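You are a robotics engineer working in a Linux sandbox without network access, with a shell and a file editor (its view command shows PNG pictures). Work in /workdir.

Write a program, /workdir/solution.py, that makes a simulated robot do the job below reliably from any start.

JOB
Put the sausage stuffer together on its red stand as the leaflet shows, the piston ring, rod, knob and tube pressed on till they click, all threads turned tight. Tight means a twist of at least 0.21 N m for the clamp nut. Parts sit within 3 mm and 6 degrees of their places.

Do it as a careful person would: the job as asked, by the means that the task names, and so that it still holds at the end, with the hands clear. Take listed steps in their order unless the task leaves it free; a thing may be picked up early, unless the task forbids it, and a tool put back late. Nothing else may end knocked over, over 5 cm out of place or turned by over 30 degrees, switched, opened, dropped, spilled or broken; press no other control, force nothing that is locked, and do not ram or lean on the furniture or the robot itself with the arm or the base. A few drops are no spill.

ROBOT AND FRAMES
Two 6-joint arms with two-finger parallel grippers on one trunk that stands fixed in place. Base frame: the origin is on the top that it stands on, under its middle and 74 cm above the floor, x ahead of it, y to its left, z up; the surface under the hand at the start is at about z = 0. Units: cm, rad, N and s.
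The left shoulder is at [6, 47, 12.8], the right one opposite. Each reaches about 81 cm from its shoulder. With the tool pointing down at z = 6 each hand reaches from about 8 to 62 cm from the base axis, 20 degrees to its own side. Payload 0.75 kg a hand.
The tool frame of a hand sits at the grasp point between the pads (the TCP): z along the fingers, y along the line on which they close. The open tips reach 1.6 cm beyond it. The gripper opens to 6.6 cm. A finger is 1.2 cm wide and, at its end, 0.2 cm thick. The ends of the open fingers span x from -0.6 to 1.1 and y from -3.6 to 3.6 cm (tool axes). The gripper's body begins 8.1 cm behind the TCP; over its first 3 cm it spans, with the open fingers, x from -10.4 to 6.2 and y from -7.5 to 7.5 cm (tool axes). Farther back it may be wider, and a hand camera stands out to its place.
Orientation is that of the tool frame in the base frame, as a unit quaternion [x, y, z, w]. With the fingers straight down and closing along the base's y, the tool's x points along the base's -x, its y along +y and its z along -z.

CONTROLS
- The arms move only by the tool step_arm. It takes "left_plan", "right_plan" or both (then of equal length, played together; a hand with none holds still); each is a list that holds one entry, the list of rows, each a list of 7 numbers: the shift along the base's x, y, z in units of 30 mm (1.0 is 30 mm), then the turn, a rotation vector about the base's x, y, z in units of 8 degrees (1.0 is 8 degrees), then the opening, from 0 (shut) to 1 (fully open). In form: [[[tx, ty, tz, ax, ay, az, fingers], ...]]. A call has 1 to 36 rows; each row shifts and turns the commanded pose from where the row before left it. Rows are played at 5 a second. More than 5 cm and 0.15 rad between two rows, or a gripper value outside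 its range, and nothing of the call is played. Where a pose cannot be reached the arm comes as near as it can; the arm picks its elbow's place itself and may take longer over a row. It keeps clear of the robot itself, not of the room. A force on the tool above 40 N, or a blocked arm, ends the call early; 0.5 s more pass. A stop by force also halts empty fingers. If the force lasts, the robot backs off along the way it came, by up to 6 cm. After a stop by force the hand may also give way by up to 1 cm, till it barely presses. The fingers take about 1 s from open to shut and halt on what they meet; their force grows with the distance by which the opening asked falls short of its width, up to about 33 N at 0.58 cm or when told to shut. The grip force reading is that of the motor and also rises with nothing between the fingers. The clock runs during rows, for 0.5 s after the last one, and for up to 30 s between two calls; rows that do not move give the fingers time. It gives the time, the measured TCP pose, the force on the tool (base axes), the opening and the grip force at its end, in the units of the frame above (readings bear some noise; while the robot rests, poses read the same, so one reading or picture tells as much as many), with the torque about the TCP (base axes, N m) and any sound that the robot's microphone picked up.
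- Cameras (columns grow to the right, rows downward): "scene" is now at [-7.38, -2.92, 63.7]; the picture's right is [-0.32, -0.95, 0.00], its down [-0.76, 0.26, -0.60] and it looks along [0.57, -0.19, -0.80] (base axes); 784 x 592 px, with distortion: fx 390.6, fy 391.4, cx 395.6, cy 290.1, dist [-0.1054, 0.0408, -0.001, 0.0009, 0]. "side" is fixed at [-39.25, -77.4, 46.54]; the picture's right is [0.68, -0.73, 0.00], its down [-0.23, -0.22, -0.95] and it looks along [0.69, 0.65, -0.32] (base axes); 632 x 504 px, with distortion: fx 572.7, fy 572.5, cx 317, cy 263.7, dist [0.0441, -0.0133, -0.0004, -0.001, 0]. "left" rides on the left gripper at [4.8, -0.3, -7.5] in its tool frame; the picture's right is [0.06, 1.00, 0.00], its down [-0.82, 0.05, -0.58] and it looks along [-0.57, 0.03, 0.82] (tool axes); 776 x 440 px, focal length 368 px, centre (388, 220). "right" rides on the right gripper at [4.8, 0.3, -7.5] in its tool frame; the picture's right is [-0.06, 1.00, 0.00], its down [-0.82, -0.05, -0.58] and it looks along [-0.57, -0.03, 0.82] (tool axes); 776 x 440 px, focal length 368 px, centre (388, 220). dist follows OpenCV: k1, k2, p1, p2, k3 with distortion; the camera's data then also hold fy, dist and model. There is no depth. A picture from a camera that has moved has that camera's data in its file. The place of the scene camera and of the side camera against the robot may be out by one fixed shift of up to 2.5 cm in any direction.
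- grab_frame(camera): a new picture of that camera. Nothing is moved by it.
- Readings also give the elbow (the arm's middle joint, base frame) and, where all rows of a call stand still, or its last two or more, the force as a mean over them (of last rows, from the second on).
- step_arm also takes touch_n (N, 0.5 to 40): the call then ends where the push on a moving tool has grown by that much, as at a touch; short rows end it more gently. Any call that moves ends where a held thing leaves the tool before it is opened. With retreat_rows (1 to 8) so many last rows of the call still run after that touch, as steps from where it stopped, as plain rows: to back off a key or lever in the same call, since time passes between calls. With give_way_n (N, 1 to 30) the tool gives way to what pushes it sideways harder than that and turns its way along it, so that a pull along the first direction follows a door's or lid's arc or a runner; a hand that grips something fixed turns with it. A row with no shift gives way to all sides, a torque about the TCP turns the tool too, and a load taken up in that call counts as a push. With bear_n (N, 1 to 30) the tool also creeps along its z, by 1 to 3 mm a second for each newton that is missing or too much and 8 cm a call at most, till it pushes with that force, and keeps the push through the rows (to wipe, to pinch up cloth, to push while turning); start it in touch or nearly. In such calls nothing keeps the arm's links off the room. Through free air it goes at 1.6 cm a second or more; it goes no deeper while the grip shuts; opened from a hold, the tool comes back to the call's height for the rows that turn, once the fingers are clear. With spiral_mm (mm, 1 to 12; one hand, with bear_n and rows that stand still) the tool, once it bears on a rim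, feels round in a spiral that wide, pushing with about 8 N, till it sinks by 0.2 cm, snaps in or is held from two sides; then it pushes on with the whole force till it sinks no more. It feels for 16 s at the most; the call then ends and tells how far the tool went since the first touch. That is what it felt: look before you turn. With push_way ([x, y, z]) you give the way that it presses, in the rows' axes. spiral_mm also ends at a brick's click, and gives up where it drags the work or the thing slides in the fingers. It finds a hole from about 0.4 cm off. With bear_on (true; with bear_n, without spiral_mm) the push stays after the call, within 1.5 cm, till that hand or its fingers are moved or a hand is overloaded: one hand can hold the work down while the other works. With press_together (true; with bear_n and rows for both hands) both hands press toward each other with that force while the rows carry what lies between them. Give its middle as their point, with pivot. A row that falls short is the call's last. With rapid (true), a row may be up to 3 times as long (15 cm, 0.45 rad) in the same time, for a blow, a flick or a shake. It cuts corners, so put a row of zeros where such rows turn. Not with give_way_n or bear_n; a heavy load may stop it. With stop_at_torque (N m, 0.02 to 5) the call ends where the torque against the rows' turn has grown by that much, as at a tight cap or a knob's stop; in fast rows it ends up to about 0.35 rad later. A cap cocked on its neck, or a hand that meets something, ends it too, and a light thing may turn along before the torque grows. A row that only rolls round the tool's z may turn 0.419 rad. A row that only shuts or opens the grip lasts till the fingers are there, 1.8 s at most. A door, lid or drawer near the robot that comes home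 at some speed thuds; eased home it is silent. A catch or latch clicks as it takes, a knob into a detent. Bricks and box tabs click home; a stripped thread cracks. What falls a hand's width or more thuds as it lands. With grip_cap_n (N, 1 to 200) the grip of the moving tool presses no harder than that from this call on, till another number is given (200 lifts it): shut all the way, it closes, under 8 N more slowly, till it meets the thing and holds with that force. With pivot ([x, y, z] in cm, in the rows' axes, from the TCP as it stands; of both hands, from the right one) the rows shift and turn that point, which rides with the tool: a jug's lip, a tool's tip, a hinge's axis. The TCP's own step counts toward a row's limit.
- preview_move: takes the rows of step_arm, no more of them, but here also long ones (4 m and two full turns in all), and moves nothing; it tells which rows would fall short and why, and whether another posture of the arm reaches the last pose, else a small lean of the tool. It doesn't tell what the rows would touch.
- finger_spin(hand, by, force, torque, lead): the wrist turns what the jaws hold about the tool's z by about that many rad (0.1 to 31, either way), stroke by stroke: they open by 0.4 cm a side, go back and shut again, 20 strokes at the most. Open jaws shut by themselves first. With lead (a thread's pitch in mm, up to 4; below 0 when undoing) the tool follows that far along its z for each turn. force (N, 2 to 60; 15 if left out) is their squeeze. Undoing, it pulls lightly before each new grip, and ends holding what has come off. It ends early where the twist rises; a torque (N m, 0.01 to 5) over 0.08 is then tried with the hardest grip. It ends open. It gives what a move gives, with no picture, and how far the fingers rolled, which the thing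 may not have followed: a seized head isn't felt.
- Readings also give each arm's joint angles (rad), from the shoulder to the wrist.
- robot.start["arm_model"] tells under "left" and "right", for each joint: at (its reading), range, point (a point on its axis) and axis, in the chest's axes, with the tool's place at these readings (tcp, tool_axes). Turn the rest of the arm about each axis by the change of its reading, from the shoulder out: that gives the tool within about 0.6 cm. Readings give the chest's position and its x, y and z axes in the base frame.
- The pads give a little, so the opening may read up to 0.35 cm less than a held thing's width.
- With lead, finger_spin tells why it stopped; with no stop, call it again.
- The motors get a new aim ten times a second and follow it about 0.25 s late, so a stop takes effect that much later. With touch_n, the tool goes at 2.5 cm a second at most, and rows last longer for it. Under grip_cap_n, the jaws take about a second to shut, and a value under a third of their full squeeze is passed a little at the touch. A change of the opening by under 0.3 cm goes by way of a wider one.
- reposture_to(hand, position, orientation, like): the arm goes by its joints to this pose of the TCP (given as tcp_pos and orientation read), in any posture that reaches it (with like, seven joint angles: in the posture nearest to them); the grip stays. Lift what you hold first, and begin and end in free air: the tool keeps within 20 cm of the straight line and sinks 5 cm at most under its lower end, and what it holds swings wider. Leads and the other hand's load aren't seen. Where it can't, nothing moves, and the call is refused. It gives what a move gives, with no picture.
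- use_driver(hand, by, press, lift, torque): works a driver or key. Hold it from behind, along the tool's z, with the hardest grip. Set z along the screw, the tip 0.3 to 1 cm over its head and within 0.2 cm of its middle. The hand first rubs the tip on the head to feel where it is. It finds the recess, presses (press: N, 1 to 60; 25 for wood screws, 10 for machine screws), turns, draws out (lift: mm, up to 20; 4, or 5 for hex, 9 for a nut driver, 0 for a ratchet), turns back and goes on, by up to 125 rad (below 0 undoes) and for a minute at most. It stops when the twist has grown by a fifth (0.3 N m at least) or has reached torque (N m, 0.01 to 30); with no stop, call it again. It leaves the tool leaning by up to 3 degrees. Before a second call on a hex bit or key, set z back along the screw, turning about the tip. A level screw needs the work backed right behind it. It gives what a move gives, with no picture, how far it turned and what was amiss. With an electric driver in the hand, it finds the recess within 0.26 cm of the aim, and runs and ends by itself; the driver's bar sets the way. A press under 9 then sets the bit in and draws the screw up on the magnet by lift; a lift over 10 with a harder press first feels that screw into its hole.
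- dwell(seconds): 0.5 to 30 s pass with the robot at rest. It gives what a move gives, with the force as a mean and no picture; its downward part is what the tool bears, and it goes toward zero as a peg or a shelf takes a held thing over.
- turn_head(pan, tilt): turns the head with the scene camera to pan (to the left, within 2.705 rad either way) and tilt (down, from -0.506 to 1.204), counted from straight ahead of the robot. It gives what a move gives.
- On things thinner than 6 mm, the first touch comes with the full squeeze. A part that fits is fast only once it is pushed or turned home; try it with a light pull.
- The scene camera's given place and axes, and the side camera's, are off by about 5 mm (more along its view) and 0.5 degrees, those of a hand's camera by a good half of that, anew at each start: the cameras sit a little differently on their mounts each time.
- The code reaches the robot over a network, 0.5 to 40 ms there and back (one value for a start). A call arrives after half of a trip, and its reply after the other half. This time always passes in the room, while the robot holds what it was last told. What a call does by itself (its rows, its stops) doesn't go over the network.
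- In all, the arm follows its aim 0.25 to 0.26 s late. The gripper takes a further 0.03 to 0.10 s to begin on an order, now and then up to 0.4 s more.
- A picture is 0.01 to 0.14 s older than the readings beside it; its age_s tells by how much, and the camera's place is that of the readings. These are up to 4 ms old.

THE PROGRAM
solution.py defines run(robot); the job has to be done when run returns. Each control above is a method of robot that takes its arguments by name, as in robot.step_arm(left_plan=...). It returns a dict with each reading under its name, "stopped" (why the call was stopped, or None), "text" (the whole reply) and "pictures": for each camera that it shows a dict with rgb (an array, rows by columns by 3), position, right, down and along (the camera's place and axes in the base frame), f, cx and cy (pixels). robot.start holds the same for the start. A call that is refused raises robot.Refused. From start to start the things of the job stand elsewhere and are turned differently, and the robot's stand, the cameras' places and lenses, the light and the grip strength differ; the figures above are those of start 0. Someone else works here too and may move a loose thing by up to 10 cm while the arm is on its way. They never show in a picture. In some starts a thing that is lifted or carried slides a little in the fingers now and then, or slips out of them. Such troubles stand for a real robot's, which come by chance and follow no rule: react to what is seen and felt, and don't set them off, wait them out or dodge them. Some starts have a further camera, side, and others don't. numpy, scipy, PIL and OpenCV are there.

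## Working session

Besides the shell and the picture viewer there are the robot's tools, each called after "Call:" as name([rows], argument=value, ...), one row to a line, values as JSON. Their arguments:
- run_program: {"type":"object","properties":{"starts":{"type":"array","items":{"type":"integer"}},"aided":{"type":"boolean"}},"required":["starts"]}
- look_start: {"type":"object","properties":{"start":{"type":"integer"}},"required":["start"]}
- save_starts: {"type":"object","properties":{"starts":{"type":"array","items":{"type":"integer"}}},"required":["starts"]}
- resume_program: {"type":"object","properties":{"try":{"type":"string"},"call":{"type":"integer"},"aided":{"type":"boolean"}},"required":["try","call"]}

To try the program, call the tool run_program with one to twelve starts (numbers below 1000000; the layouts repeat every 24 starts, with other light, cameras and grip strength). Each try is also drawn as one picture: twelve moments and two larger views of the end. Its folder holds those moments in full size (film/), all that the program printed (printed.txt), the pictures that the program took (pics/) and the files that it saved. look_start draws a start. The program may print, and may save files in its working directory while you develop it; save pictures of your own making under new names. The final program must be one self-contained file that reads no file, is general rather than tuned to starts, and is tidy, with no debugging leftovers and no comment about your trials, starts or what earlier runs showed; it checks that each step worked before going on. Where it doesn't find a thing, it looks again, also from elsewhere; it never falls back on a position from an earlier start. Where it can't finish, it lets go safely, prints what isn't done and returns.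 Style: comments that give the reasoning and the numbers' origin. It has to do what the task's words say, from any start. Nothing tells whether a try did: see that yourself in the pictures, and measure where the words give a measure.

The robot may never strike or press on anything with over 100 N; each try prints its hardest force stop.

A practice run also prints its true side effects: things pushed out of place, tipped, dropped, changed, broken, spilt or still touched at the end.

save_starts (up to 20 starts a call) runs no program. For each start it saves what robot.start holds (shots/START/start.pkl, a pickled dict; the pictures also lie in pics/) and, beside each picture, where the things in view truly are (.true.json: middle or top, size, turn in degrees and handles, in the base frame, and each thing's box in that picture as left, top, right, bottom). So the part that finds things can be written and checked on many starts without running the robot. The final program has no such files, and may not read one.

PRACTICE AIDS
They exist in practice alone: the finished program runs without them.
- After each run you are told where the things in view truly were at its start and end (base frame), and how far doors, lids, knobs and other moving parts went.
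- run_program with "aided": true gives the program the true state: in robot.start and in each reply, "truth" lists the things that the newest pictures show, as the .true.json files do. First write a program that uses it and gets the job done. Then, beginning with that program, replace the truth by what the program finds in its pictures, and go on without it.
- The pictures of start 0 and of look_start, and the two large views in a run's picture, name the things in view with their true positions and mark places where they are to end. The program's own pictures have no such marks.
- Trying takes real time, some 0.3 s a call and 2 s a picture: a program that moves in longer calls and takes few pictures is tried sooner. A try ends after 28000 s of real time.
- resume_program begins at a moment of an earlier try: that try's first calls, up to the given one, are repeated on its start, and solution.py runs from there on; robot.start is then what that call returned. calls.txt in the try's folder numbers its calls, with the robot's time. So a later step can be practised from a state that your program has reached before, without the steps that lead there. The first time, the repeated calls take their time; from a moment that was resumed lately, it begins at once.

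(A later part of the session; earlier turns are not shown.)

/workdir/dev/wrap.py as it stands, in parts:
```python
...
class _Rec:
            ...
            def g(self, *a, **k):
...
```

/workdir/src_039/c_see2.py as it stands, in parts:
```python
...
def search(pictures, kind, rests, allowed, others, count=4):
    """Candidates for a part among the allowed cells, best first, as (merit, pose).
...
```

Call:
run_program(starts=[255,263,264,265,266,267,268,269,270,271,272,273])

```text
start 255: the program ran to its end; ended at 753 s after 533 calls; force stops 0; side effects: none; picture: runs/049_start255/film.png
truly, at the start (base frame, cm): base seal middle [22.0, -44.2, 2.0], turned 99.0 degrees; stuffer barrel middle [23.1, -1.8, 6.3], turned -16.0 degrees; piston middle [33.7, -2.1, 1.7], turned -12.0 degrees; yoke bar middle [23.6, -31.3, 0.6], turned 1.0 degrees; guide bush middle [19.9, -10.0, 1.0], turned -91.0 degrees; piston ring middle [31.2, -42.7, 2.1], turned 99.0 degrees; push rod middle [38.6, -41.6, 8.3], turned 99.0 degrees; clamp nut middle [40.5, -10.4, 0.8], turned -82.0 degrees; clamp nut middle [42.0, -22.7, 0.8], turned -171.0 degrees; palm knob middle [14.0, -23.2, 1.7], turned 97.0 degrees; stuffing tube middle [37.5, -33.4, 1.2], turned -89.0 degrees; walnut base middle [27.4, 46.7, 5.7], turned -90.0 degrees; candle cup middle [40.4, 39.2, 1.6], turned 90.0 degrees; parts rest middle [29.8, -43.0, 1.9], turned 9.0 degrees; leaflet middle [57.3, 46.7, 13.3], turned -90.0 degrees; candle middle [31.9, 72.0, 4.4], turned 90.0 degrees
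truly, at the end (base frame, cm): base seal middle [30.9, -15.7, 4.9], turned 135.0 degrees; stuffer barrel middle [30.8, -15.8, 11.3], turned -26.0 degrees; piston middle [30.8, -15.7, 6.8], turned -26.0 degrees; yoke bar middle [30.9, -15.8, 18.2], turned 90.0 degrees; guide bush middle [30.9, -15.8, 18.7], turned -128.0 degrees; piston ring middle [30.8, -15.7, 6.4], turned 110.0 degrees; push rod middle [30.8, -15.7, 14.4], turned 138.0 degrees; clamp nut middle [30.9, -21.2, 19.6], turned -35.0 degrees; clamp nut middle [30.9, -10.4, 19.6], turned 136.0 degrees; palm knob middle [30.8, -15.7, 22.4], turned 75.0 degrees; stuffing tube middle [20.6, -15.8, 3.0], turned -90.0 degrees; walnut base middle [27.4, 46.7, 5.7], turned -90.0 degrees; candle cup middle [40.4, 39.2, 1.6], turned 90.0 degrees; parts rest middle [29.8, -43.0, 1.9], turned 9.0 degrees; leaflet middle [57.3, 46.7, 13.3], turned -90.0 degrees; candle middle [31.9, 72.0, 4.4], turned 90.0 degrees
mount piston: there is nothing between the fingers
The stuffer is together.

start 263: the program ran to its end; ended at 789 s after 544 calls; force stops 0; side effects: none; picture: runs/049_start263/film.png
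truly, at the start (base frame, cm): base seal middle [25.6, -40.0, 2.0], turned 85.0 degrees; stuffer barrel middle [17.0, -1.5, 6.3], turned 149.0 degrees; piston middle [27.5, -5.1, 1.7], turned -69.0 degrees; yoke bar middle [19.6, -19.5, 0.6], turned -8.0 degrees; guide bush middle [43.7, -18.5, 1.0], turned -109.0 degrees; piston ring middle [34.9, -40.7, 2.1], turned 85.0 degrees; push rod middle [42.4, -41.4, 8.3], turned 85.0 degrees; clamp nut middle [23.4, -29.1, 0.8], turned 93.0 degrees; clamp nut middle [34.8, 6.2, 0.8], turned 156.0 degrees; palm knob middle [42.1, 1.7, 1.7], turned -170.0 degrees; stuffing tube middle [43.0, -28.1, 1.2], turned -31.0 degrees; walnut base middle [32.4, 46.7, 5.7], turned -90.0 degrees; parts rest middle [33.4, -40.6, 1.9], turned -5.0 degrees; candle cup middle [45.4, 39.2, 1.6], turned 90.0 degrees; candle middle [29.9, 72.0, 4.4], turned 90.0 degrees; candle middle [36.9, 72.0, 4.4], turned 90.0 degrees
truly, at the end (base frame, cm): base seal middle [35.9, -15.7, 4.9], turned 131.0 degrees; stuffer barrel middle [35.9, -15.9, 11.3], turned 137.0 degrees; piston middle [35.9, -15.8, 6.8], turned -42.0 degrees; yoke bar middle [35.9, -15.7, 18.2], turned 90.0 degrees; guide bush middle [35.9, -15.8, 18.7], turned -77.0 degrees; piston ring middle [35.9, -15.8, 6.4], turned 110.0 degrees; push rod middle [35.9, -15.8, 14.4], turned 136.0 degrees; clamp nut middle [35.9, -10.4, 19.6], turned 15.0 degrees; clamp nut middle [35.9, -21.2, 19.6], turned -105.0 degrees; palm knob middle [35.9, -15.8, 22.4], turned -141.0 degrees; stuffing tube middle [25.6, -15.8, 3.0], turned -90.0 degrees; walnut base middle [32.4, 46.7, 5.7], turned -90.0 degrees; parts rest middle [33.4, -40.6, 1.9], turned -5.0 degrees; candle cup middle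 [45.4, 39.2, 1.6], turned 90.0 degrees; candle middle [29.9, 72.0, 4.4], turned 90.0 degrees; candle middle [36.9, 72.0, 4.4], turned 90.0 degrees
mount nut 1: there is nothing between the fingers
The stuffer is together.

start 264: the program ran to its end; ended at 717 s after 502 calls; force stops 0; side effects: none; picture: runs/049_start264/film.png
truly, at the start (base frame, cm): base seal middle [31.4, -47.0, 2.0], turned 89.0 degrees; stuffer barrel middle [42.1, -4.0, 6.3], turned -154.0 degrees; piston middle [14.8, -3.5, 1.7], turned 92.0 degrees; yoke bar middle [20.2, -33.0, 0.6], turned -20.0 degrees; guide bush middle [20.3, -24.4, 1.0], turned 6.0 degrees; piston ring middle [40.7, -47.3, 2.1], turned 89.0 degrees; push rod middle [48.2, -47.5, 8.3], turned 89.0 degrees; clamp nut middle [30.0, -8.6, 0.8], turned -50.0 degrees; clamp nut middle [36.0, 5.9, 0.8], turned 88.0 degrees; palm knob middle [26.8, -16.4, 1.7], turned 33.0 degrees; stuffing tube middle [43.2, -35.6, 1.2], turned -60.0 degrees; walnut base middle [32.4, 41.7, 5.7], turned -90.0 degrees; candle middle [29.9, 67.0, 4.4], turned 90.0 degrees; candle middle [36.9, 67.0, 4.4], turned 90.0 degrees; candle cup middle [45.4, 34.2, 1.6], turned 90.0 degrees; antler tine middle [28.2, 73.9, 5.3], turned 0.0 degrees
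truly, at the end (base frame, cm): base seal middle [35.9, -20.7, 4.8], turned 136.0 degrees; stuffer barrel middle [35.9, -20.7, 11.3], turned -131.0 degrees; piston middle [35.9, -20.7, 6.8], turned 72.0 degrees; yoke bar middle [35.8, -20.7, 18.2], turned 90.0 degrees; guide bush middle [35.9, -20.7, 18.7], turned -12.0 degrees; piston ring middle [35.9, -20.7, 6.4], turned -174.0 degrees; push rod middle [35.9, -20.7, 14.4], turned 139.0 degrees; clamp nut middle [35.9, -15.4, 19.6], turned -171.0 degrees; clamp nut middle [35.9, -26.2, 19.6], turned 95.0 degrees; palm knob middle [35.9, -20.7, 22.4], turned -75.0 degrees; stuffing tube middle [25.6, -20.8, 3.0], turned -90.0 degrees; walnut base middle [32.4, 41.7, 5.7], turned -90.0 degrees; candle middle [29.9, 67.0, 4.4], turned 90.0 degrees; candle middle [36.9, 67.0, 4.4], turned 90.0 degrees; candle cup middle [45.4, 34.2, 1.6], turned 90.0 degrees; parts rest middle [39.1, -47.2, 1.9], turned -1.0 degrees
The stuffer is together.

start 265: the program ran to its end; ended at 676 s after 465 calls; force stops 0; side effects: none; picture: runs/049_start265/film.png
truly, at the start (base frame, cm): base seal middle [25.3, -38.9, 2.0], turned 80.0 degrees; stuffer barrel middle [26.0, 7.0, 6.3], turned 93.0 degrees; piston middle [37.9, -1.6, 1.7], turned 129.0 degrees; yoke bar middle [16.8, -29.6, 0.6], turned -175.0 degrees; guide bush middle [21.3, -3.0, 1.0], turned 137.0 degrees; piston ring middle [34.4, -40.5, 2.1], turned 80.0 degrees; push rod middle [41.8, -41.7, 8.3], turned 80.0 degrees; clamp nut middle [42.5, -13.4, 0.8], turned -70.0 degrees; clamp nut middle [19.1, -21.3, 0.8], turned 147.0 degrees; palm knob middle [9.1, -10.3, 1.7], turned 99.0 degrees; stuffing tube middle [40.4,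 -28.2, 1.2], turned -58.0 degrees; walnut base middle [27.4, 46.7, 5.7], turned -90.0 degrees; candle cup middle [40.4, 39.2, 1.6], turned 90.0 degrees; leaflet middle [57.3, 46.7, 13.3], turned -90.0 degrees; parts rest middle [33.0, -40.2, 1.9], turned -10.0 degrees; candle middle [31.9, 72.0, 4.4], turned 90.0 degrees
truly, at the end (base frame, cm): base seal middle [30.9, -15.7, 4.9], turned 106.0 degrees; stuffer barrel middle [30.9, -15.8, 11.3], turned 82.0 degrees; piston middle [31.0, -15.8, 6.8], turned 128.0 degrees; yoke bar middle [30.9, -15.7, 18.2], turned -90.0 degrees; guide bush middle [30.9, -15.8, 18.7], turned 116.0 degrees; piston ring middle [31.0, -15.8, 6.4], turned 108.0 degrees; push rod middle [31.0, -15.7, 14.4], turned 120.0 degrees; clamp nut middle [30.9, -21.2, 19.6], turned -35.0 degrees; clamp nut middle [30.9, -10.4, 19.6], turned 71.0 degrees; palm knob middle [31.0, -15.7, 22.4], turned 63.0 degrees; stuffing tube middle [20.6, -15.8, 3.0], turned -90.0 degrees; walnut base middle [27.4, 46.7, 5.7], turned -90.0 degrees; candle cup middle [40.4, 39.2, 1.6], turned 90.0 degrees; leaflet middle [57.3, 46.7, 13.3], turned -90.0 degrees; parts rest middle [33.0, -40.2, 1.9], turned -10.0 degrees; candle middle [31.9, 72.0, 4.4], turned 90.0 degrees
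The stuffer is together.

start 266: the program ran to its end; ended at 657 s after 460 calls; force stops 0; side effects: none; picture: runs/049_start266/film.png
truly, at the start (base frame, cm): base seal middle [29.7, -47.0, 2.0], turned 101.0 degrees; stuffer barrel middle [33.5, -6.0, 6.3], turned -142.0 degrees; piston middle [14.6, -13.9, 1.7], turned -32.0 degrees; yoke bar middle [13.0, -31.0, 0.6], turned 174.0 degrees; guide bush middle [20.8, 6.0, 1.0], turned -68.0 degrees; piston ring middle [38.8, -45.3, 2.1], turned 101.0 degrees; push rod middle [46.2, -43.9, 8.3], turned 101.0 degrees; clamp nut middle [30.7, 5.8, 0.8], turned 114.0 degrees; clamp nut middle [45.5, -9.8, 0.8], turned 123.0 degrees; palm knob middle [46.8, -22.5, 1.7], turned 12.0 degrees; stuffing tube middle [44.7, -31.9, 1.2], turned -65.0 degrees; walnut base middle [32.4, 41.7, 5.7], turned -90.0 degrees; candle middle [29.9, 67.0, 4.4], turned 90.0 degrees; parts rest middle [37.4, -45.5, 1.9], turned 11.0 degrees; candle middle [36.9, 67.0, 4.4], turned 90.0 degrees; candle cup middle [45.4, 34.2, 1.6], turned 90.0 degrees
truly, at the end (base frame, cm): base seal middle [35.8, -20.7, 4.9], turned 156.0 degrees; stuffer barrel middle [36.0, -20.8, 11.3], turned -153.0 degrees; piston middle [36.0, -20.8, 6.8], turned -51.0 degrees; yoke bar middle [35.8, -20.8, 18.2], turned 90.0 degrees; guide bush middle [35.9, -20.8, 18.7], turned -99.0 degrees; piston ring middle [36.0, -20.8, 6.4], turned -176.0 degrees; push rod middle [36.0, -20.8, 14.4], turned 136.0 degrees; clamp nut middle [35.9, -15.4, 19.6], turned 9.0 degrees; clamp nut middle [35.9, -26.2, 19.6], turned 166.0 degrees; palm knob middle [36.0, -20.8, 22.4], turned 27.0 degrees; stuffing tube middle [25.6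, -20.8, 3.0], turned -90.0 degrees; walnut base middle [32.4, 41.7, 5.7], turned -90.0 degrees; candle middle [29.9, 67.0, 4.4], turned 90.0 degrees; parts rest middle [37.4, -45.6, 1.9], turned 11.0 degrees; candle middle [36.9, 67.0, 4.4], turned 90.0 degrees; candle cup middle [45.4, 34.2, 1.6], turned 90.0 degrees
The stuffer is together.

start 267: the program ran to its end; ended at 872 s after 552 calls; force stops 0; side effects: none; picture: runs/049_start267/film.png
truly, at the start (base frame, cm): base seal middle [21.7, -44.4, 2.0], turned 69.0 degrees; stuffer barrel middle [16.4, -0.4, 6.3], turned 85.0 degrees; piston middle [25.4, 5.0, 1.7], turned 17.0 degrees; yoke bar middle [22.5, -13.0, 0.6], turned 24.0 degrees; guide bush middle [46.5, -21.5, 1.0], turned 8.0 degrees; piston ring middle [30.4, -47.7, 2.1], turned 69.0 degrees; push rod middle [37.4, -50.3, 8.3], turned 69.0 degrees; clamp nut middle [35.1, -5.3, 0.8], turned 51.0 degrees; clamp nut middle [37.8, 1.7, 0.8], turned 122.0 degrees; palm knob middle [19.5, -25.8, 1.7], turned 14.0 degrees; stuffing tube middle [39.7, -33.4, 1.2], turned -98.0 degrees; walnut base middle [32.4, 41.7, 5.7], turned -90.0 degrees; leaflet middle [62.3, 41.7, 13.3], turned -90.0 degrees; candle cup middle [45.4, 34.2, 1.6], turned 90.0 degrees; parts rest middle [29.0, -47.1, 1.9], turned -21.0 degrees; candle middle [36.9, 67.0, 4.4], turned 90.0 degrees
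truly, at the end (base frame, cm): base seal middle [36.0, -20.7, 4.9], turned 106.0 degrees; stuffer barrel middle [35.8, -20.8, 11.4], turned 151.0 degrees; piston middle [35.8, -20.7, 6.8], turned 3.0 degrees; yoke bar middle [35.9, -20.8, 18.2], turned 90.0 degrees; guide bush middle [35.9, -20.7, 18.7], turned 20.0 degrees; piston ring middle [35.8, -20.7, 6.4], turned 57.0 degrees; push rod middle [35.8, -20.7, 14.4], turned 125.0 degrees; clamp nut middle [35.9, -26.2, 19.6], turned 57.0 degrees; clamp nut middle [35.9, -15.4, 19.6], turned 38.0 degrees; palm knob middle [35.8, -20.7, 22.4], turned -4.0 degrees; stuffing tube middle [25.6, -20.8, 3.0], turned -90.0 degrees; walnut base middle [32.4, 41.7, 5.7], turned -90.0 degrees; leaflet middle [62.3, 41.7, 13.3], turned -90.0 degrees; candle cup middle [45.4, 34.2, 1.6], turned 90.0 degrees; parts rest middle [29.0, -47.1, 1.9], turned -21.0 degrees; candle middle [36.9, 67.0, 4.4], turned 90.0 degrees
mount ring: there is nothing between the fingers
mount ring: the ring needs another grip
mount barrel: the barrel doesn't go home
mount tube: the tube needs another grip
The stuffer is together.

start 268: the program ran to its end; ended at 741 s after 515 calls; force stops 0; side effects: none; picture: runs/049_start268/film.png
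truly, at the start (base frame, cm): base seal middle [25.7, -48.0, 2.0], turned 95.0 degrees; stuffer barrel middle [47.1, -3.8, 6.3], turned -58.0 degrees; piston middle [23.5, -15.3, 1.7], turned 135.0 degrees; yoke bar middle [34.2, -3.8, 0.6], turned -179.0 degrees; guide bush middle [31.0, 5.5, 1.0], turned 179.0 degrees; piston ring middle [34.9, -47.2, 2.1], turned 95.0 degrees; push rod middle [42.4, -46.6, 8.3], turned 95.0 degrees; clamp nut middle [22.1, -5.5, 0.8], turned -170.0 degrees; clamp nut middle [45.2, 5.2, 0.8], turned -2.0 degrees; palm knob middle [24.1, -29.2, 1.7], turned -109.0 degrees; stuffing tube middle [36.7, -36.4, 1.2], turned -84.0 degrees; walnut base middle [32.4, 41.7, 5.7], turned -90.0 degrees; parts rest middle [33.4, -47.3, 1.9], turned 5.0 degrees; candle middle [29.9, 67.0, 4.4], turned 90.0 degrees; candle middle [36.9, 67.0, 4.4], turned 90.0 degrees; candle cup middle [45.4, 34.2, 1.6], turned 90.0 degrees
truly, at the end (base frame, cm): base seal middle [35.8, -20.8, 4.9], turned 149.0 degrees; stuffer barrel middle [35.8, -20.8, 11.4], turned -38.0 degrees; piston middle [35.8, -20.8, 6.8], turned 132.0 degrees; yoke bar middle [35.8, -20.8, 18.2], turned -90.0 degrees; guide bush middle [35.8, -20.7, 18.7], turned 160.0 degrees; piston ring middle [35.8, -20.8, 6.4], turned -178.0 degrees; push rod middle [35.8, -20.8, 14.4], turned 152.0 degrees; clamp nut middle [35.9, -26.2, 19.7], turned -19.0 degrees; clamp nut middle [35.9, -15.4, 19.6], turned -136.0 degrees; palm knob middle [35.8, -20.8, 22.4], turned -128.0 degrees; stuffing tube middle [25.6, -20.8, 3.0], turned -90.0 degrees; walnut base middle [32.4, 41.7, 5.7], turned -90.0 degrees; parts rest middle [33.4, -47.3, 1.9], turned 5.0 degrees; candle middle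 [29.9, 67.0, 4.4], turned 90.0 degrees; candle middle [36.9, 67.0, 4.4], turned 90.0 degrees; candle cup middle [45.4, 34.2, 1.6], turned 90.0 degrees
The stuffer is together.

start 269: the program ran to its end; ended at 662 s after 477 calls; force stops 0; side effects: none; picture: runs/049_start269/film.png
truly, at the start (base frame, cm): base seal middle [20.5, -39.8, 2.0], turned 73.0 degrees; stuffer barrel middle [38.4, 4.1, 6.3], turned 70.0 degrees; piston middle [15.3, -7.2, 1.7], turned -50.0 degrees; yoke bar middle [15.4, -18.9, 0.6], turned 176.0 degrees; guide bush middle [27.6, -4.8, 1.0], turned -76.0 degrees; piston ring middle [29.4, -42.5, 2.1], turned 73.0 degrees; push rod middle [36.6, -44.8, 8.3], turned 73.0 degrees; clamp nut middle [37.4, -5.8, 0.8], turned 47.0 degrees; clamp nut middle [16.5, 0.5, 0.8], turned -117.0 degrees; palm knob middle [20.9, -26.7, 1.7], turned 124.0 degrees; stuffing tube middle [31.6, -28.4, 1.2], turned -88.0 degrees; leaflet middle [57.3, 46.7, 13.3], turned -90.0 degrees; candle cup middle [40.4, 39.2, 1.6], turned 90.0 degrees; parts rest middle [28.0, -42.1, 1.9], turned -17.0 degrees; walnut base middle [27.4, 46.7, 5.7], turned -90.0 degrees; candle middle [38.9, 72.0, 4.4], turned 90.0 degrees
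truly, at the end (base frame, cm): base seal middle [31.0, -15.7, 4.9], turned 106.0 degrees; stuffer barrel middle [30.9, -15.8, 11.3], turned 71.0 degrees; piston middle [30.9, -15.8, 6.8], turned -68.0 degrees; yoke bar middle [30.9, -15.8, 18.2], turned -90.0 degrees; guide bush middle [30.9, -15.8, 18.7], turned -126.0 degrees; piston ring middle [30.9, -15.8, 6.4], turned 110.0 degrees; push rod middle [30.9, -15.8, 14.4], turned 124.0 degrees; clamp nut middle [30.9, -21.2, 19.6], turned 36.0 degrees; clamp nut middle [30.9, -10.4, 19.6], turned 132.0 degrees; palm knob middle [30.9, -15.7, 22.4], turned -175.0 degrees; stuffing tube middle [20.6, -15.8, 3.0], turned -90.0 degrees; leaflet middle [57.3, 46.7, 13.3], turned -90.0 degrees; candle cup middle [40.4, 39.2, 1.6], turned 90.0 degrees; parts rest middle [27.9, -42.1, 1.9], turned -18.0 degrees; walnut base middle [27.4, 46.7, 5.7], turned -90.0 degrees; candle middle [38.9, 72.0, 4.4], turned 90.0 degrees
The stuffer is together.

start 270: the program ran to its end; ended at 786 s after 539 calls; force stops 0; side effects: none; picture: runs/049_start270/film.png
truly, at the start (base frame, cm): base seal middle [19.2, -40.0, 2.0], turned 87.0 degrees; stuffer barrel middle [46.5, -17.0, 6.3], turned -166.0 degrees; piston middle [11.2, -14.8, 1.7], turned -149.0 degrees; yoke bar middle [26.3, -9.2, 0.6], turned -115.0 degrees; guide bush middle [46.5, 5.4, 1.0], turned 82.0 degrees; piston ring middle [28.4, -40.5, 2.1], turned 87.0 degrees; push rod middle [35.9, -41.0, 8.3], turned 87.0 degrees; clamp nut middle [30.6, -27.5, 0.8], turned -74.0 degrees; clamp nut middle [28.3, 1.8, 0.8], turned 52.0 degrees; palm knob middle [39.0, -3.0, 1.7], turned 8.0 degrees; stuffing tube middle [44.0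, -25.9, 1.2], turned -74.0 degrees; walnut base middle [32.4, 46.7, 5.7], turned -90.0 degrees; candle cup middle [45.4, 39.2, 1.6], turned 90.0 degrees; leaflet middle [62.3, 46.7, 13.3], turned -90.0 degrees; parts rest middle [27.0, -40.5, 1.9], turned -3.0 degrees; candle middle [36.9, 72.0, 4.4], turned 90.0 degrees
truly, at the end (base frame, cm): base seal middle [36.0, -15.8, 4.9], turned 107.0 degrees; stuffer barrel middle [35.9, -15.8, 11.3], turned -135.0 degrees; piston middle [35.8, -15.8, 6.8], turned -168.0 degrees; yoke bar middle [35.9, -15.8, 18.2], turned -91.0 degrees; guide bush middle [35.8, -15.8, 18.7], turned -6.0 degrees; piston ring middle [35.8, -15.8, 6.4], turned 112.0 degrees; push rod middle [35.8, -15.8, 14.4], turned 122.0 degrees; clamp nut middle [35.9, -21.2, 19.6], turned -19.0 degrees; clamp nut middle [35.9, -10.4, 19.6], turned -30.0 degrees; palm knob middle [35.8, -15.8, 22.4], turned -53.0 degrees; stuffing tube middle [25.6, -15.8, 3.0], turned -90.0 degrees; walnut base middle [32.4, 46.7, 5.7], turned -90.0 degrees; candle cup middle [45.4, 39.2, 1.6], turned 90.0 degrees; leaflet middle [62.3, 46.7, 13.3], turned -90.0 degrees; parts rest middle [26.9, -40.5, 1.9], turned -3.0 degrees; candle middle [36.9, 72.0, 4.4], turned 90.0 degrees
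mount bush: the bush doesn't go home
The stuffer is together.

start 271: the program ran to its end; ended at 686 s after 488 calls; force stops 0; side effects: none; picture: runs/049_start271/film.png
truly, at the start (base frame, cm): base seal middle [23.6, -38.9, 2.0], turned 92.0 degrees; stuffer barrel middle [41.4, 6.4, 6.3], turned -36.0 degrees; piston middle [31.2, 4.5, 1.7], turned -89.0 degrees; yoke bar middle [9.7, -21.1, 0.6], turned -31.0 degrees; guide bush middle [39.5, -3.9, 1.0], turned -174.0 degrees; piston ring middle [32.8, -38.6, 2.1], turned 92.0 degrees; push rod middle [40.3, -38.4, 8.3], turned 92.0 degrees; clamp nut middle [26.8, -3.6, 0.8], turned 71.0 degrees; clamp nut middle [21.2, -23.9, 0.8], turned 142.0 degrees; palm knob middle [40.8, -18.5, 1.7], turned -135.0 degrees; stuffing tube middle [37.9, -27.9, 1.2], turned -63.0 degrees; walnut base middle [27.4, 46.7, 5.7], turned -90.0 degrees; parts rest middle [31.3, -38.6, 1.9], turned 2.0 degrees; candle cup middle [40.4, 39.2, 1.6], turned 90.0 degrees; leaflet middle [57.3, 46.7, 13.3], turned -90.0 degrees; candle middle [31.9, 72.0, 4.4], turned 90.0 degrees
truly, at the end (base frame, cm): base seal middle [31.0, -15.7, 4.9], turned 115.0 degrees; stuffer barrel middle [30.9, -15.8, 11.4], turned -30.0 degrees; piston middle [30.8, -15.9, 6.8], turned -77.0 degrees; yoke bar middle [30.8, -15.8, 18.2], turned -90.0 degrees; guide bush middle [30.9, -15.8, 18.7], turned 180.0 degrees; piston ring middle [30.8, -15.9, 6.4], turned 101.0 degrees; push rod middle [30.8, -15.9, 14.4], turned 130.0 degrees; clamp nut middle [30.9, -10.4, 19.6], turned -49.0 degrees; clamp nut middle [30.9, -21.2, 19.6], turned -98.0 degrees; palm knob middle [30.8, -15.9, 22.4], turned -112.0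 degrees; stuffing tube middle [20.6, -15.8, 3.0], turned -90.0 degrees; walnut base middle [27.4, 46.7, 5.7], turned -90.0 degrees; parts rest middle [31.3, -38.7, 1.9], turned 2.0 degrees; candle cup middle [40.4, 39.2, 1.6], turned 90.0 degrees; leaflet middle [57.3, 46.7, 13.3], turned -90.0 degrees; candle middle [31.9, 72.0, 4.4], turned 90.0 degrees
The stuffer is together.

start 272: the program ran to its end; ended at 736 s after 510 calls; force stops 0; side effects: none; picture: runs/049_start272/film.png
truly, at the start (base frame, cm): base seal middle [23.5, -39.6, 2.0], turned 82.0 degrees; stuffer barrel middle [37.7, 5.5, 6.3], turned 154.0 degrees; piston middle [21.0, -24.4, 1.7], turned -8.0 degrees; yoke bar middle [15.8, -7.2, 0.6], turned -138.0 degrees; guide bush middle [29.4, 8.2, 1.0], turned 178.0 degrees; piston ring middle [32.8, -40.8, 2.1], turned 82.0 degrees; push rod middle [40.2, -41.8, 8.3], turned 82.0 degrees; clamp nut middle [27.4, -1.8, 0.8], turned 51.0 degrees; clamp nut middle [23.6, 9.2, 0.8], turned 150.0 degrees; palm knob middle [40.7, -19.8, 1.7], turned 77.0 degrees; stuffing tube middle [33.4, -28.8, 1.2], turned -67.0 degrees; leaflet middle [57.3, 46.7, 13.3], turned -90.0 degrees; candle cup middle [40.4, 39.2, 1.6], turned 90.0 degrees; parts rest middle [31.3, -40.6, 1.9], turned -8.0 degrees; walnut base middle [27.4, 46.7, 5.7], turned -90.0 degrees; candle middle [38.9, 72.0, 4.4], turned 90.0 degrees
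truly, at the end (base frame, cm): base seal middle [31.0, -15.7, 4.9], turned 105.0 degrees; stuffer barrel middle [30.8, -15.8, 11.3], turned 160.0 degrees; piston middle [30.8, -15.7, 6.8], turned -12.0 degrees; yoke bar middle [30.8, -15.8, 18.2], turned -90.0 degrees; guide bush middle [30.8, -15.7, 18.7], turned 164.0 degrees; piston ring middle [30.8, -15.7, 6.4], turned 103.0 degrees; push rod middle [30.8, -15.7, 14.4], turned 124.0 degrees; clamp nut middle [30.9, -10.4, 19.6], turned -60.0 degrees; clamp nut middle [30.9, -21.2, 19.6], turned 173.0 degrees; palm knob middle [30.8, -15.7, 22.4], turned 100.0 degrees; stuffing tube middle [20.6, -15.8, 3.0], turned -90.0 degrees; leaflet middle [57.3, 46.7, 13.3], turned -90.0 degrees; candle cup middle [40.4, 39.2, 1.6], turned 90.0 degrees; parts rest middle [31.2, -40.7, 1.9], turned -8.0 degrees; walnut base middle [27.4, 46.7, 5.7], turned -90.0 degrees; candle middle [38.9, 72.0, 4.4], turned 90.0 degrees
The stuffer is together.

start 273: the program ran to its end; ended at 824 s after 572 calls; force stops 0; side effects: none; picture: runs/049_start273/film.png
truly, at the start (base frame, cm): base seal middle [10.2, -33.6, 2.0], turned 88.0 degrees; stuffer barrel middle [30.0, 2.8, 6.3], turned -96.0 degrees; piston middle [20.4, -1.5, 1.7], turned 177.0 degrees; yoke bar middle [12.5, -21.6, 0.6], turned 168.0 degrees; guide bush middle [39.1, -5.0, 1.0], turned 68.0 degrees; piston ring middle [19.5, -33.9, 2.1], turned 88.0 degrees; push rod middle [26.9, -34.2, 8.3], turned 88.0 degrees; clamp nut middle [12.4, -8.3, 0.8], turned 118.0 degrees; clamp nut middle [12.7, -14.2, 0.8], turned -51.0 degrees; palm knob middle [23.9, -11.4, 1.7], turned 71.0 degrees; stuffing tube middle [36.8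, -27.6, 1.2], turned -53.0 degrees; leaflet middle [57.3, 46.7, 13.3], turned -90.0 degrees; candle cup middle [40.4, 39.2, 1.6], turned 90.0 degrees; walnut base middle [27.4, 46.7, 5.7], turned -90.0 degrees; parts rest middle [18.0, -33.8, 1.9], turned -2.0 degrees; candle middle [38.9, 72.0, 4.4], turned 90.0 degrees
truly, at the end (base frame, cm): base seal middle [31.0, -15.7, 4.9], turned 66.0 degrees; stuffer barrel middle [30.8, -15.8, 11.3], turned -93.0 degrees; piston middle [30.9, -15.8, 6.8], turned 148.0 degrees; yoke bar middle [30.8, -15.7, 18.2], turned -90.0 degrees; guide bush middle [30.8, -15.8, 18.7], turned 71.0 degrees; piston ring middle [30.9, -15.8, 6.4], turned 102.0 degrees; push rod middle [30.9, -15.7, 14.4], turned 105.0 degrees; clamp nut middle [30.9, -10.4, 19.6], turned 6.0 degrees; clamp nut middle [30.9, -21.2, 19.6], turned -37.0 degrees; palm knob middle [30.9, -15.7, 22.4], turned -99.0 degrees; stuffing tube middle [20.6, -15.8, 3.0], turned -90.0 degrees; leaflet middle [57.3, 46.7, 13.3], turned -90.0 degrees; candle cup middle [40.4, 39.2, 1.6], turned 90.0 degrees; walnut base middle [27.4, 46.7, 5.7], turned -90.0 degrees; parts rest middle [17.9, -33.8, 1.9], turned -2.0 degrees; candle middle [38.9, 72.0, 4.4], turned 90.0 degrees
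mount seal: there is nothing between the fingers
mount piston: there is nothing between the fingers
The stuffer is together.
```

```bash
cd /workdir && cat dev/wrap.py | head -80; cat dev/tr.sh; grep -n "TWIST" src/g_job.py | head; grep -n "def roll" -A22 src/f_arm.py
```

```text
# ======== development wrapper (not part of the final program)
import pickle as _pk, time as _tm, traceback as _tb, os as _os, re as _re
np.set_printoptions(precision=2, suppress=True, linewidth=220)
_LOG, _FITS, _ST = [], [], {"job": None, "n": 0}
_NAMES={'base seal':'seal','stuffer barrel':'barrel','piston':'piston','yoke bar':'yoke','guide bush':'bush','piston ring':'ring','push rod':'rod','clamp nut':'nut','palm knob':'knob','stuffing tube':'tube'}
_STD = ("t:", "left_", "right_", "chest", "head", "right joints", "left joints", "truth")
class _Rec:
    def __init__(s, robot):
        s._r, s.start, s.Refused = robot, robot.start, robot.Refused
    def __getattr__(s, name):
        def call(**kw):
            r = getattr(s._r, name)(**kw)
            _ST["n"] += 1
            e = {k: v for k, v in r.items() if k != "pictures"}
            pics = {c: dict(p, rgb=cv2.imencode(".png", p["rgb"])[1]) for c, p in (r.get("pictures") or {}).items()}
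            for c, p in (r.get("pictures") or {}).items(): _ST["last"] = (_ST["n"], p["rgb"]); _IDS[id(p["rgb"])] = _ST["n"]; _KEEP.append(p["rgb"]); del _KEEP[:-40]
            job = _ST["job"]
            _LOG.append(dict(n=_ST["n"], name=name, kw=kw, r=e, pics=pics, aim=None if job is None else job.arm.aim))
            if name != "grab_frame":
                sd = "left" if "left_plan" in kw or kw.get("hand") == "left" else "right"
                extra = " | ".join(l for l in r["text"].split("\n") if l.strip() and not l.startswith(_STD))
                rows = len(kw.get(sd + "_plan", [[]])[0]); opt = {k: v for k, v in kw.items() if "plan" not in k}
                print(f"  #{_ST['n']} t{r.get('t')} {name[:4]} {sd[0]}{rows} {opt or ''} p{r.get(sd+'_tcp_pos')} F{r.get(sd+'_force')} Mz{r.get(sd+'_ft_torque',[0]*3)[2]} q6 {r.get(sd+'_joint angles',[0])[-1]} w{r.get(sd+'_gripper_width')} g{r.get(sd+'_finger_force')} {extra[:400]}")
            elif r.get("truth") and job is not None and job.arm.calibration:
                S = job.stand; c = min([np.array([x, y, 0]) for x in (35.9, 30.9) for y in (-20.78, -15.78)], key=lambda c: norm(c - S[:3, 3]))
                near = [(f"{_NAMES[t['name']]}", np.round(np.array(t["centre"]) - c, 2).tolist(), t["tilt"], t.get("yaw")) for t in r["truth"] if t["name"] in _NAMES and (_NAMES[t["name"]] == _ST.get("cur"))]
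                if job.held:
                    H = job.arm.pose @ job.held[1]; near.append(("believed", np.round((inv(S) @ H @ middle_of(kind_of(job.held[0])))[:3, 3], 2).tolist()))
                print(f"  #{_ST['n']} pic truth", near)
            return r
        return call
_IDS, _KEEP = {}, []
_fit, _seek = fit, seek
def _logged(pictures, solids, guess, doubt, others, out, who):
    name = next((n for n, s in SOLIDS.items() if s is solids), "other"); job = _ST["job"]; p = pictures[-1]
    rel = twist_to(inv(job.stand) @ out[0], EYE); d = twist_to(out[0], guess)
    ax = job.stand[:3, :3].T @ out[0][:3, 2]
    print(f"    fit {who} {name} share {out[1]:.2f} moved mm{d[:3]*10} deg{np.degrees(d[3:])} at{rel[:3]} axis{np.degrees(ax[:2])}")
    _FITS.append(dict(n=_IDS.get(id(p.rgb)), who=who, name=name, guess=guess, doubt=doubt, T=out[0], share=out[1], camera=p.camera, mount=job.arm.calibration.mount, width=job.arm.width,
                      others=[(next((n for n, s in SOLIDS.items() if s is so), None), T) for so, T in others], table=p.table, q=job.arm.q, stand=job.stand))
def fit(pictures, solids, guess, doubt, others=(), *a, **k):
    out = _fit(pictures, solids, guess, doubt, others, *a, **k)
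    import sys
    who = sys._getframe(1).f_code.co_name
    if who in ("measure_held", "sight_stand"): _logged(pictures, solids, guess, doubt, others, out, "firm" if who[0] == "m" else who)
    return out
def seek(picture, solids, guess, doubt, others):
    out = _seek(picture, solids, guess, doubt, others)
    import sys
    who = sys._getframe(1).f_code.co_name
    _logged([picture], solids, guess, doubt, others, out, {"sought": "loose", "sight_loose": "confirm"}.get(who, who))
    return out
_search = search
def search(pictures, kind, *a):
    out = _search(pictures, kind, *a)
    print(f"    search {kind} in {len(pictures)}:", " ".join(f"{m:.2f}{T[:3, 3].round(1)}z{T[2, 2]:.1f}" for m, T in out[:3]))
    return out
_askew = search_askew
def search_askew(pictures, kind, *a):
    out = _askew(pictures, kind, *a)
    print(f"    askew {kind} in {len(pictures)}:", " ".join(f"{m:.2f}{T[:3, 3].round(1)}z{T[2, 2]:.2f}" for m, T in out[:3]))
    return out
_mh = Job.measure_held
def _mh2(self, picture):
    g = self.gripped
    try: return _mh(self, picture)
    finally:
        if self.gripped is not g: d = twist_to(self.gripped, g); print(f"    SLID {self.held[0]} mm{d[:3]*10} deg{np.degrees(d[3:])}")
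Job.measure_held = _mh2
def _trace(cls, *names):
    for n in names:
        if not hasattr(cls, n): continue
        def make(f, n):
            def g(self, *a, **k):
                if a and isinstance(a[0], str): _ST["cur"] = a[0].split()[0]
                print(f"> {n} {[x for x in a if isinstance(x,(str,int,float))]} cpu{_tm.process_time():.0f}")
                r = f(self, *a, **k)
                if isinstance(r, (tuple, float, bool, int)) and len(str(r)) < 80: print(f"< {n} {r}")
#!/bin/bash
# tr.sh run from-step to-step [width] : compact trace
awk -v a=$2 -v b=$3 'BEGIN{s=1} NR==1&&/^@/{s=$2+1} {if (s>=a && s<=b) print} /^= step/{s=$3+1}' /workdir/runs/$1/trace.txt | sed -e 's/  */ /g' -e 's/\[ /[/g' -e 's/ sd\[.*//' -e 's/moved //' -e 's/ step r/ r/' -e 's/, / /g' -e 's/ cpu[0-9]*//' -e 's/(right hand)//' -e 's/; the commanded.*//' -e "s/'//g" -e "s/stops so far[^|]*//" | grep -v -e "plan_grasp \[" -e "^ File" -e '^ *[~^]*$' | cut -c1-${4:-420}
45:ENOUGH_TWIST, TWIST = 0.33, 0.4
732:            if twist < ENOUGH_TWIST and not self.stroke(nut, 4, 0.12, 0.3):
734:                    if twist < TWIST:
737:        if self.sight_nut(name)[1] > 0.5 or twist < ENOUGH_TWIST:
193:    def roll(self, angle, step, **options):
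194-        """Turn the last joint alone, by `step` rad a row."""
195-        axis = self.model.forward(self.aim)[0][:3, :3] @ rot(-self.miss[3:]) @ UP
196-        self.aim = self.aim + angle * np.eye(6)[5]
197-        self.miss[3:] = rot(-angle * UP) @ self.miss[3:]
198-        n = int(abs(angle) / step) + 1
199-        return self.play([np.r_[0, 0, 0, axis * angle / n]] * n, **options)
200-
201-    def column(self, q):
202-        """Postures above this one, every 3 cm: straight up while the arm reaches, then lifted at the shoulder."""
203-        nodes, T = [q], self.model.true(q)
204-        while len(nodes) < 10 and (q := self.model.solve(shifted(z=3 * len(nodes)) @ T, q)) is not None:
205-            nodes.append(q)
206-        return nodes + [nodes[-1] - [0, 0.05 * k, 0, 0, 0, 0] for k in range(1, 11 - len(nodes))]
207-
208-    def route(self, ups, downs, free):
209-        """The shortest way up one column, across by free postures and down the other (A*).
210-        Across, the joints move evenly, if need be by way of postures scattered round the columns."""
211-        def length(a, b):
212-            return norm((b - a) * [40, 40, 30, 10, 15, 5], axis=-1)  # cm that a radian moves the hand
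213-
214-        dice = np.random.default_rng(0)
215-        vias = [q for q in dice.choice(ups + downs, 400) + dice.normal(0, 0.3, (400, 6)) if self.model.allows(q)]
```

```bash
cd /workdir && grep -n "tighten" runs/049_start268/trace.txt | head; awk '/tighten/{f=1} /mount knob/{f=0} f' runs/049_start268/trace.txt | cut -c1-200 | head -90
```

```text
616:> tighten ['nut 2'] cpu46
654:= step 14 ('tighten', 'nut 2') done at call 423 cpu47
655:> tighten ['nut 1'] cpu47
690:= step 15 ('tighten', 'nut 1') done at call 447 cpu48
691:> tighten ['nut 2'] cpu48
716:= step 16 ('tighten', 'nut 2') done at call 463 cpu48
> tighten ['nut 2'] cpu46
> sight_nut ['nut 2'] cpu46
  #397 t572.3 step r2  p[35.58, -15.46, 24.83] F[1.5, 2.1, -1.1] Mz-0.03 q6 2.791 w4.56 g0.1 
  #398 t573.8 step r4  p[35.89, -15.17, 24.75] F[-10.6, -10.6, -6.8] Mz0.04 q6 2.791 w4.56 g0.2 
    fit sight_stand stand share 0.85 moved mm[-0.02 -0.51 -0.16] deg[-0.08  0.06 -0.05] at[-0.   -0.05 -0.02] axis[0.06 0.08]
    fit sight_nut nut share 0.73 moved mm[ 0.29 -0.07 -0.08] deg[-0.03 -0.02  0.  ] at[ 0.09  5.49 19.11] axis[0.11 0.19]
< sight_nut (array([ 36.38, -15.66,  19.11]), np.float64(0.32979568909599877))
  #400 t574.9 step r2  p[35.86, -15.18, 24.99] F[-6.4, -6.1, -8.0] Mz0.0 q6 2.791 w4.56 g0.0 
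  #401 t576.0 step r3  p[35.9, -15.18, 21.86] F[9.9, 12.0, 5.2] Mz-0.06 q6 2.794 w4.56 g0.0 
  #402 t577.3 step r4  p[35.79, -15.17, 21.48] F[11.7, 14.0, 5.4] Mz-0.04 q6 2.798 w4.56 g0.0 
    settled [-1.1   1.55 -0.26]
  #403 t578.2 step r2  p[35.85, -15.08, 21.42] F[1.0, -0.1, -1.8] Mz0.03 q6 2.798 w4.56 g0.1 
  #404 t580.9 step r10  p[35.81, -15.12, 21.61] F[5.4, 5.2, 2.4] Mz-0.01 q6 -1.192 w4.56 g0.1 
  #405 t581.6 step r1  p[35.7, -15.27, 21.31] F[7.7, 8.6, 4.6] Mz0.03 q6 -1.196 w4.56 g0.2 
  #406 t582.9 step r4  p[35.64, -15.22, 21.48] F[11.1, 13.1, 5.5] Mz-0.03 q6 -1.185 w4.56 g0.1 
  #407 t584.2 step r4  p[35.94, -15.32, 21.62] F[12.0, 13.1, 6.0] Mz-0.03 q6 -1.194 w4.56 g0.1 
    settled [ 0.34 -0.25  1.16]
  #408 t585.6 step r2  p[35.83, -15.41, 21.6] F[4.7, 5.1, 3.8] Mz-0.03 q6 -1.194 w2.86 g32.8 
  #409 t586.4 step r1  p[35.83, -15.41, 21.59] F[8.8, 11.8, 12.1] Mz-0.07 q6 -1.194 w2.86 g33.1 
  #410 t593.7 step r34 {'stop_at_torque': 0.3} p[35.82, -15.41, 21.53] F[1.3, 1.5, -0.2] Mz0.03 q6 2.798 w2.86 g33.1 
  #411 t594.6 step r2  p[35.83, -15.42, 21.55] F[-6.1, -4.8, -6.6] Mz-0.07 q6 2.801 w4.55 g0.0 
  #412 t595.3 step r1  p[36.05, -15.38, 21.57] F[-9.1, -9.7, -4.0] Mz0.02 q6 2.798 w4.55 g0.2 
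    settled [ 1.51 -0.56  0.61]
  #413 t596.2 step r2  p[36.09, -15.35, 21.62] F[-5.5, -5.3, -6.4] Mz-0.04 q6 2.798 w4.55 g0.1 
  #414 t598.8 step r10  p[36.17, -15.49, 21.76] F[2.3, 2.9, 1.4] Mz0.0 q6 -1.189 w4.55 g0.0 
  #415 t599.6 step r1  p[35.97, -15.27, 21.57] F[0.8, -0.1, 4.0] Mz0.01 q6 -1.192 w4.55 g0.1 
    settled [0.67 0.39 0.72]
  #416 t600.5 step r2  p[35.77, -15.28, 21.43] F[-5.7, -5.0, -0.2] Mz0.05 q6 -1.194 w2.86 g33.5 
  #417 t601.2 step r1  p[35.77, -15.29, 21.43] F[5.6, 6.7, 7.0] Mz0.04 q6 -1.192 w2.86 g33.2 
  #418 t607.1 step r34 {'stop_at_torque': 0.3} p[35.9, -15.48, 21.41] F[-5.2, -5.3, 0.0] Mz-0.21 q6 1.511 w2.86 g32.9 stopped in row 24 (right hand): the torque grew by the amount asked; the commanded
  #419 t607.8 step r1  p[35.9, -15.48, 21.41] F[-1.1, -1.7, 0.0] Mz0.2 q6 1.52 w2.86 g32.4 
  #420 t608.5 step r1  p[35.9, -15.48, 21.41] F[-2.8, -4.2, 0.4] Mz0.44 q6 1.536 w2.86 g33.0 
> sight_nut ['nut 2'] cpu46
  #421 t609.5 step r2  p[35.9, -15.5, 21.42] F[-4.9, -5.3, -4.7] Mz-0.05 q6 1.531 w4.56 g0.1 
  #422 t611.0 step r4  p[35.91, -15.39, 24.12] F[11.8, 10.7, 6.0] Mz-0.01 q6 1.522 w4.56 g0.0 
    fit sight_stand stand share 0.84 moved mm[-0.25 -0.04 -0.3 ] deg[-0.06  0.06 -0.09] at[-0.03 -0.   -0.03] axis[0.06 0.06]
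    fit sight_nut nut share 0.68 moved mm[-1.67 -0.45 -2.36] deg[ 0.02 -0.06  0.  ] at[-0.09  5.48 18.86] axis[0.05 0.15]
< sight_nut (array([ 36.19, -15.67,  18.86]), np.float64(0.093258656796678))
= step 14 ('tighten', 'nut 2') done at call 423 cpu47
> tighten ['nut 1'] cpu47
> sight_nut ['nut 1'] cpu47
  #424 t612.1 step r2  p[35.93, -15.38, 24.01] F[1.1, 0.7, -1.3] Mz-0.01 q6 1.511 w4.56 g0.0 
  #425 t614.7 step r9  p[35.88, -26.09, 24.09] F[11.4, 8.3, 5.1] Mz-0.02 q6 1.506 w4.56 g0.1 
    fit sight_stand stand share 0.99 moved mm[-0.08 -0.04 -0.2 ] deg[-0.04 -0.05  0.04] at[-0.01 -0.   -0.02] axis[-0.05  0.04]
    fit sight_nut nut share 0.65 moved mm[-0.67 -0.31 -0.88] deg[ 0.03 -0.04  0.  ] at[-0.02 -5.38 19.06] axis[-0.08  0.08]
< sight_nut (array([ 36.16, -26.53,  19.06]), np.float64(0.2774693497462515))
  #427 t615.8 step r2  p[35.84, -26.13, 24.01] F[-3.9, -2.5, -5.0] Mz-0.04 q6 1.497 w4.56 g0.0 
  #428 t616.7 step r2  p[35.74, -26.07, 21.26] F[11.2, 7.2, 3.9] Mz0.0 q6 1.497 w4.56 g0.1 
    settled [-0.64  0.64 -1.44]
  #429 t617.6 step r2  p[35.69, -26.03, 21.14] F[3.9, 2.3, 1.1] Mz-0.02 q6 1.491 w4.56 g0.0 
  #430 t619.5 step r7  p[35.68, -26.08, 21.15] F[4.1, 2.2, 1.5] Mz-0.04 q6 -1.201 w4.56 g0.1 
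  #431 t620.4 step r1  p[35.78, -26.12, 21.26] F[-4.8, -2.3, -5.9] Mz-0.03 q6 -1.211 w4.56 g0.0 
    settled [-0.22 -0.1  -1.42]
  #432 t621.3 step r2  p[35.8, -26.12, 21.32] F[4.8, 2.5, 7.9] Mz-0.07 q6 -1.216 w2.87 g33.3 
  #433 t622.1 step r1  p[35.79, -26.13, 21.3] F[8.4, 5.5, 13.4] Mz-0.1 q6 -1.216 w2.87 g33.4 
  #434 t631.4 step r34 {'stop_at_torque': 0.3} p[35.77, -26.19, 21.21] F[4.7, 3.3, 7.9] Mz0.2 q6 2.751 w2.86 g32.8 
  #435 t632.3 step r2  p[35.82, -26.12, 21.16] F[6.7, 3.5, 5.1] Mz0.01 q6 2.738 w4.55 g0.1 
  #436 t633.0 step r1  p[35.82, -26.2, 21.23] F[-8.7, -6.5, -5.7] Mz-0.02 q6 2.737 w4.55 g0.0 
    settled [ 0.24 -0.77 -1.73]
  #437 t634.0 step r2  p[35.87, -26.26, 21.23] F[0.5, 1.8, 1.1] Mz-0.04 q6 2.726 w4.55 g0.0 
  #438 t636.6 step r10  p[35.99, -26.23, 21.23] F[3.7, 1.2, 0.8] Mz-0.03 q6 -1.208 w4.55 g0.0 
  #439 t637.3 step r1  p[35.93, -26.18, 21.35] F[-9.7, -7.5, -6.3] Mz-0.05 q6 -1.216 w4.55 g0.1 
    settled [ 1.5  -0.72 -0.64]
  #440 t638.2 step r2  p[35.84, -26.21, 21.37] F[-8.9, -4.0, -4.8] Mz-0.06 q6 -1.225 w2.88 g33.5 
  #441 t638.9 step r1  p[35.84, -26.22, 21.36] F[6.6, 6.0, 11.7] Mz0.02 q6 -1.227 w2.88 g32.9 
  #442 t647.5 step r34 {'stop_at_torque': 0.3} p[35.8, -26.15, 21.28] F[2.6, 2.6, 3.4] Mz-0.34 q6 1.848 w2.88 g33.3 stopped in row 27 (right hand): the torque grew by the amount asked; the commanded p
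  #443 t648.2 step r1  p[35.8, -26.15, 21.28] F[-3.2, -1.3, 0.8] Mz0.17 q6 1.845 w2.88 g33.4 
  #444 t649.0 step r1  p[35.81, -26.15, 21.28] F[-1.8, -1.2, 0.2] Mz0.4 q6 1.864 w2.88 g32.9 
> sight_nut ['nut 1'] cpu47
  #445 t649.9 step r2  p[35.81, -26.14, 21.28] F[-3.3, -1.5, -1.4] Mz-0.03 q6 1.843 w4.58 g0.1 
  #446 t651.5 step r4  p[35.73, -26.01, 24.28] F[-9.4, -7.7, -6.8] Mz-0.01 q6 1.847 w4.58 g0.1 
    fit sight_stand stand share 0.88 moved mm[-0.21  0.01 -0.19] deg[-0.01  0.05  0.01] at[-0.02  0.   -0.02] axis[0.05 0.02]
    fit sight_nut nut share 0.65 moved mm[-0.22  0.3  -1.07] deg[ 0.    0.04 -0.  ] at[-0.03 -5.35 18.95] axis[0.07 0.04]
< sight_nut (array([ 36.15, -26.5 ,  18.95]), np.float64(0.17067648375498123))
= step 15 ('tighten', 'nut 1') done at call 447 cpu48
> tighten ['nut 2'] cpu48
> sight_nut ['nut 2'] cpu48
  #448 t652.5 step r2  p[35.69, -25.97, 24.32] F[-0.1, -0.5, -0.6] Mz0.03 q6 1.827 w4.58 g0.1 
  #449 t654.7 step r7  p[35.68, -15.21, 24.01] F[-9.5, -11.0, -5.5] Mz0.03 q6 1.827 w4.58 g0.0 
    fit sight_stand stand share 0.86 moved mm[-0.17 -0.01 -0.16] deg[-0.04  0.03 -0.1 ] at[-0.02 -0.   -0.02] axis[0.03 0.04]
    fit sight_nut nut share 0.65 moved mm[ 0.19 -0.06 -0.2 ] deg[0.02 0.01 0.  ] at[-0.08  5.47 18.85] axis[0.02 0.11]
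< sight_nut (array([ 36.21, -15.68,  18.85]), np.float64(0.07285882196489268))
  #451 t655.8 step r2  p[35.7, -15.18, 24.06] F[1.0, 1.4, 0.3] Mz-0.04 q6 1.805 w4.58 g0.1 
  #452 t656.7 step r2  p[35.84, -15.3, 21.16] F[11.6, 12.8, 5.0] Mz0.03 q6 1.801 w4.58 g0.1 
    settled [ 1.06  0.43 -0.89]
  #453 t657.7 step r2  p[35.9, -15.37, 21.09] F[0.1, 0.2, -2.4] Mz-0.03 q6 1.775 w4.58 g0.0 
  #454 t659.8 step r8  p[35.92, -15.42, 21.11] F[4.7, 4.5, 3.3] Mz0.01 q6 -1.211 w4.58 g0.0 
  #455 t660.6 step r1  p[35.77, -15.49, 21.23] F[12.3, 11.8, 4.2] Mz-0.03 q6 -1.222 w4.58 g0.0 
    settled [ 0.54 -1.58 -0.24]
  #456 t661.5 step r2  p[35.82, -15.48, 21.24] F[-1.1, 0.8, -0.2] Mz-0.17 q6 -1.237 w2.76 g33.1 
```

```bash
cd /workdir && cat > dev/twists.py <<'E'
import re,sys,glob
for d in sorted(glob.glob(f'runs/{sys.argv[1]}_start*')):
    out=[];cur=None
    for l in open(d+'/trace.txt'):
        if l.startswith('> tighten'): cur=[l.split("'")[1],0]; out.append(cur)
        elif l.startswith('= step') : cur=None
        elif cur and (m:=re.search(r'Mz(-?[\d.]+) .* g([\d.]+)',l)) and float(m[2])>20: cur[1]=max(cur[1],float(m[1]))
    print(d, out)
E
python dev/twists.py 049; sed -n 38,47p src/g_job.py
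```

```text
runs/049_start255 [['nut 2', 0.41], ['nut 1', 0.34], ['nut 2', 0.49]]
runs/049_start263 [['nut 2', 0.44], ['nut 1', 0.41], ['nut 2', 0.41]]
runs/049_start264 [['nut 2', 0.45], ['nut 1', 0.42], ['nut 2', 0.6]]
runs/049_start265 [['nut 2', 0.4], ['nut 1', 0.41], ['nut 2', 0.51]]
runs/049_start266 [['nut 2', 0.46], ['nut 1', 0.37], ['nut 2', 0.49]]
runs/049_start267 [['nut 2', 0.47], ['nut 1', 0.35], ['nut 2', 0.61]]
runs/049_start268 [['nut 2', 0.44], ['nut 1', 0.4], ['nut 2', 0.45]]
runs/049_start269 [['nut 2', 0.44], ['nut 1', 0.42], ['nut 2', 0.52]]
runs/049_start270 [['nut 2', 0.46], ['nut 1', 0.43], ['nut 2', 0.44]]
runs/049_start271 [['nut 2', 0.42], ['nut 1', 0.41], ['nut 2', 0.62]]
runs/049_start272 [['nut 2', 0.44], ['nut 1', 0.4], ['nut 2', 0.46]]
runs/049_start273 [['nut 2', 0.48], ['nut 1', 0.38], ['nut 2', 0.48]]
TABLE_SPOTS = [(22, -40), (42, -42), (44, -4), (20, -4), (8, -24), (52, -24), (34, -56), (28, 16)]

# The least share of a part's outline that has to lie on edges for it to count as seen.
# The clear barrel gives 0.55, the others 0.6 to 1, and an empty place up to 0.4.
SEEN = 0.47
# The twist to read at a tight nut is the 0.21 N m asked for and up to 0.1 of friction in the
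# wrist. More is tried for, but the fingers slip at 0.35 to 0.6, by the strength of the grip.
ENOUGH_TWIST, TWIST = 0.33, 0.4
THREAD, PITCH = 0.75, 0.125  # how far above its seat a nut meets the thread, and the thread's pitch
ROUND_NUT = 4.6  # the opening at which turning fingers clear both the nut and the bush by 0.9 cm
```

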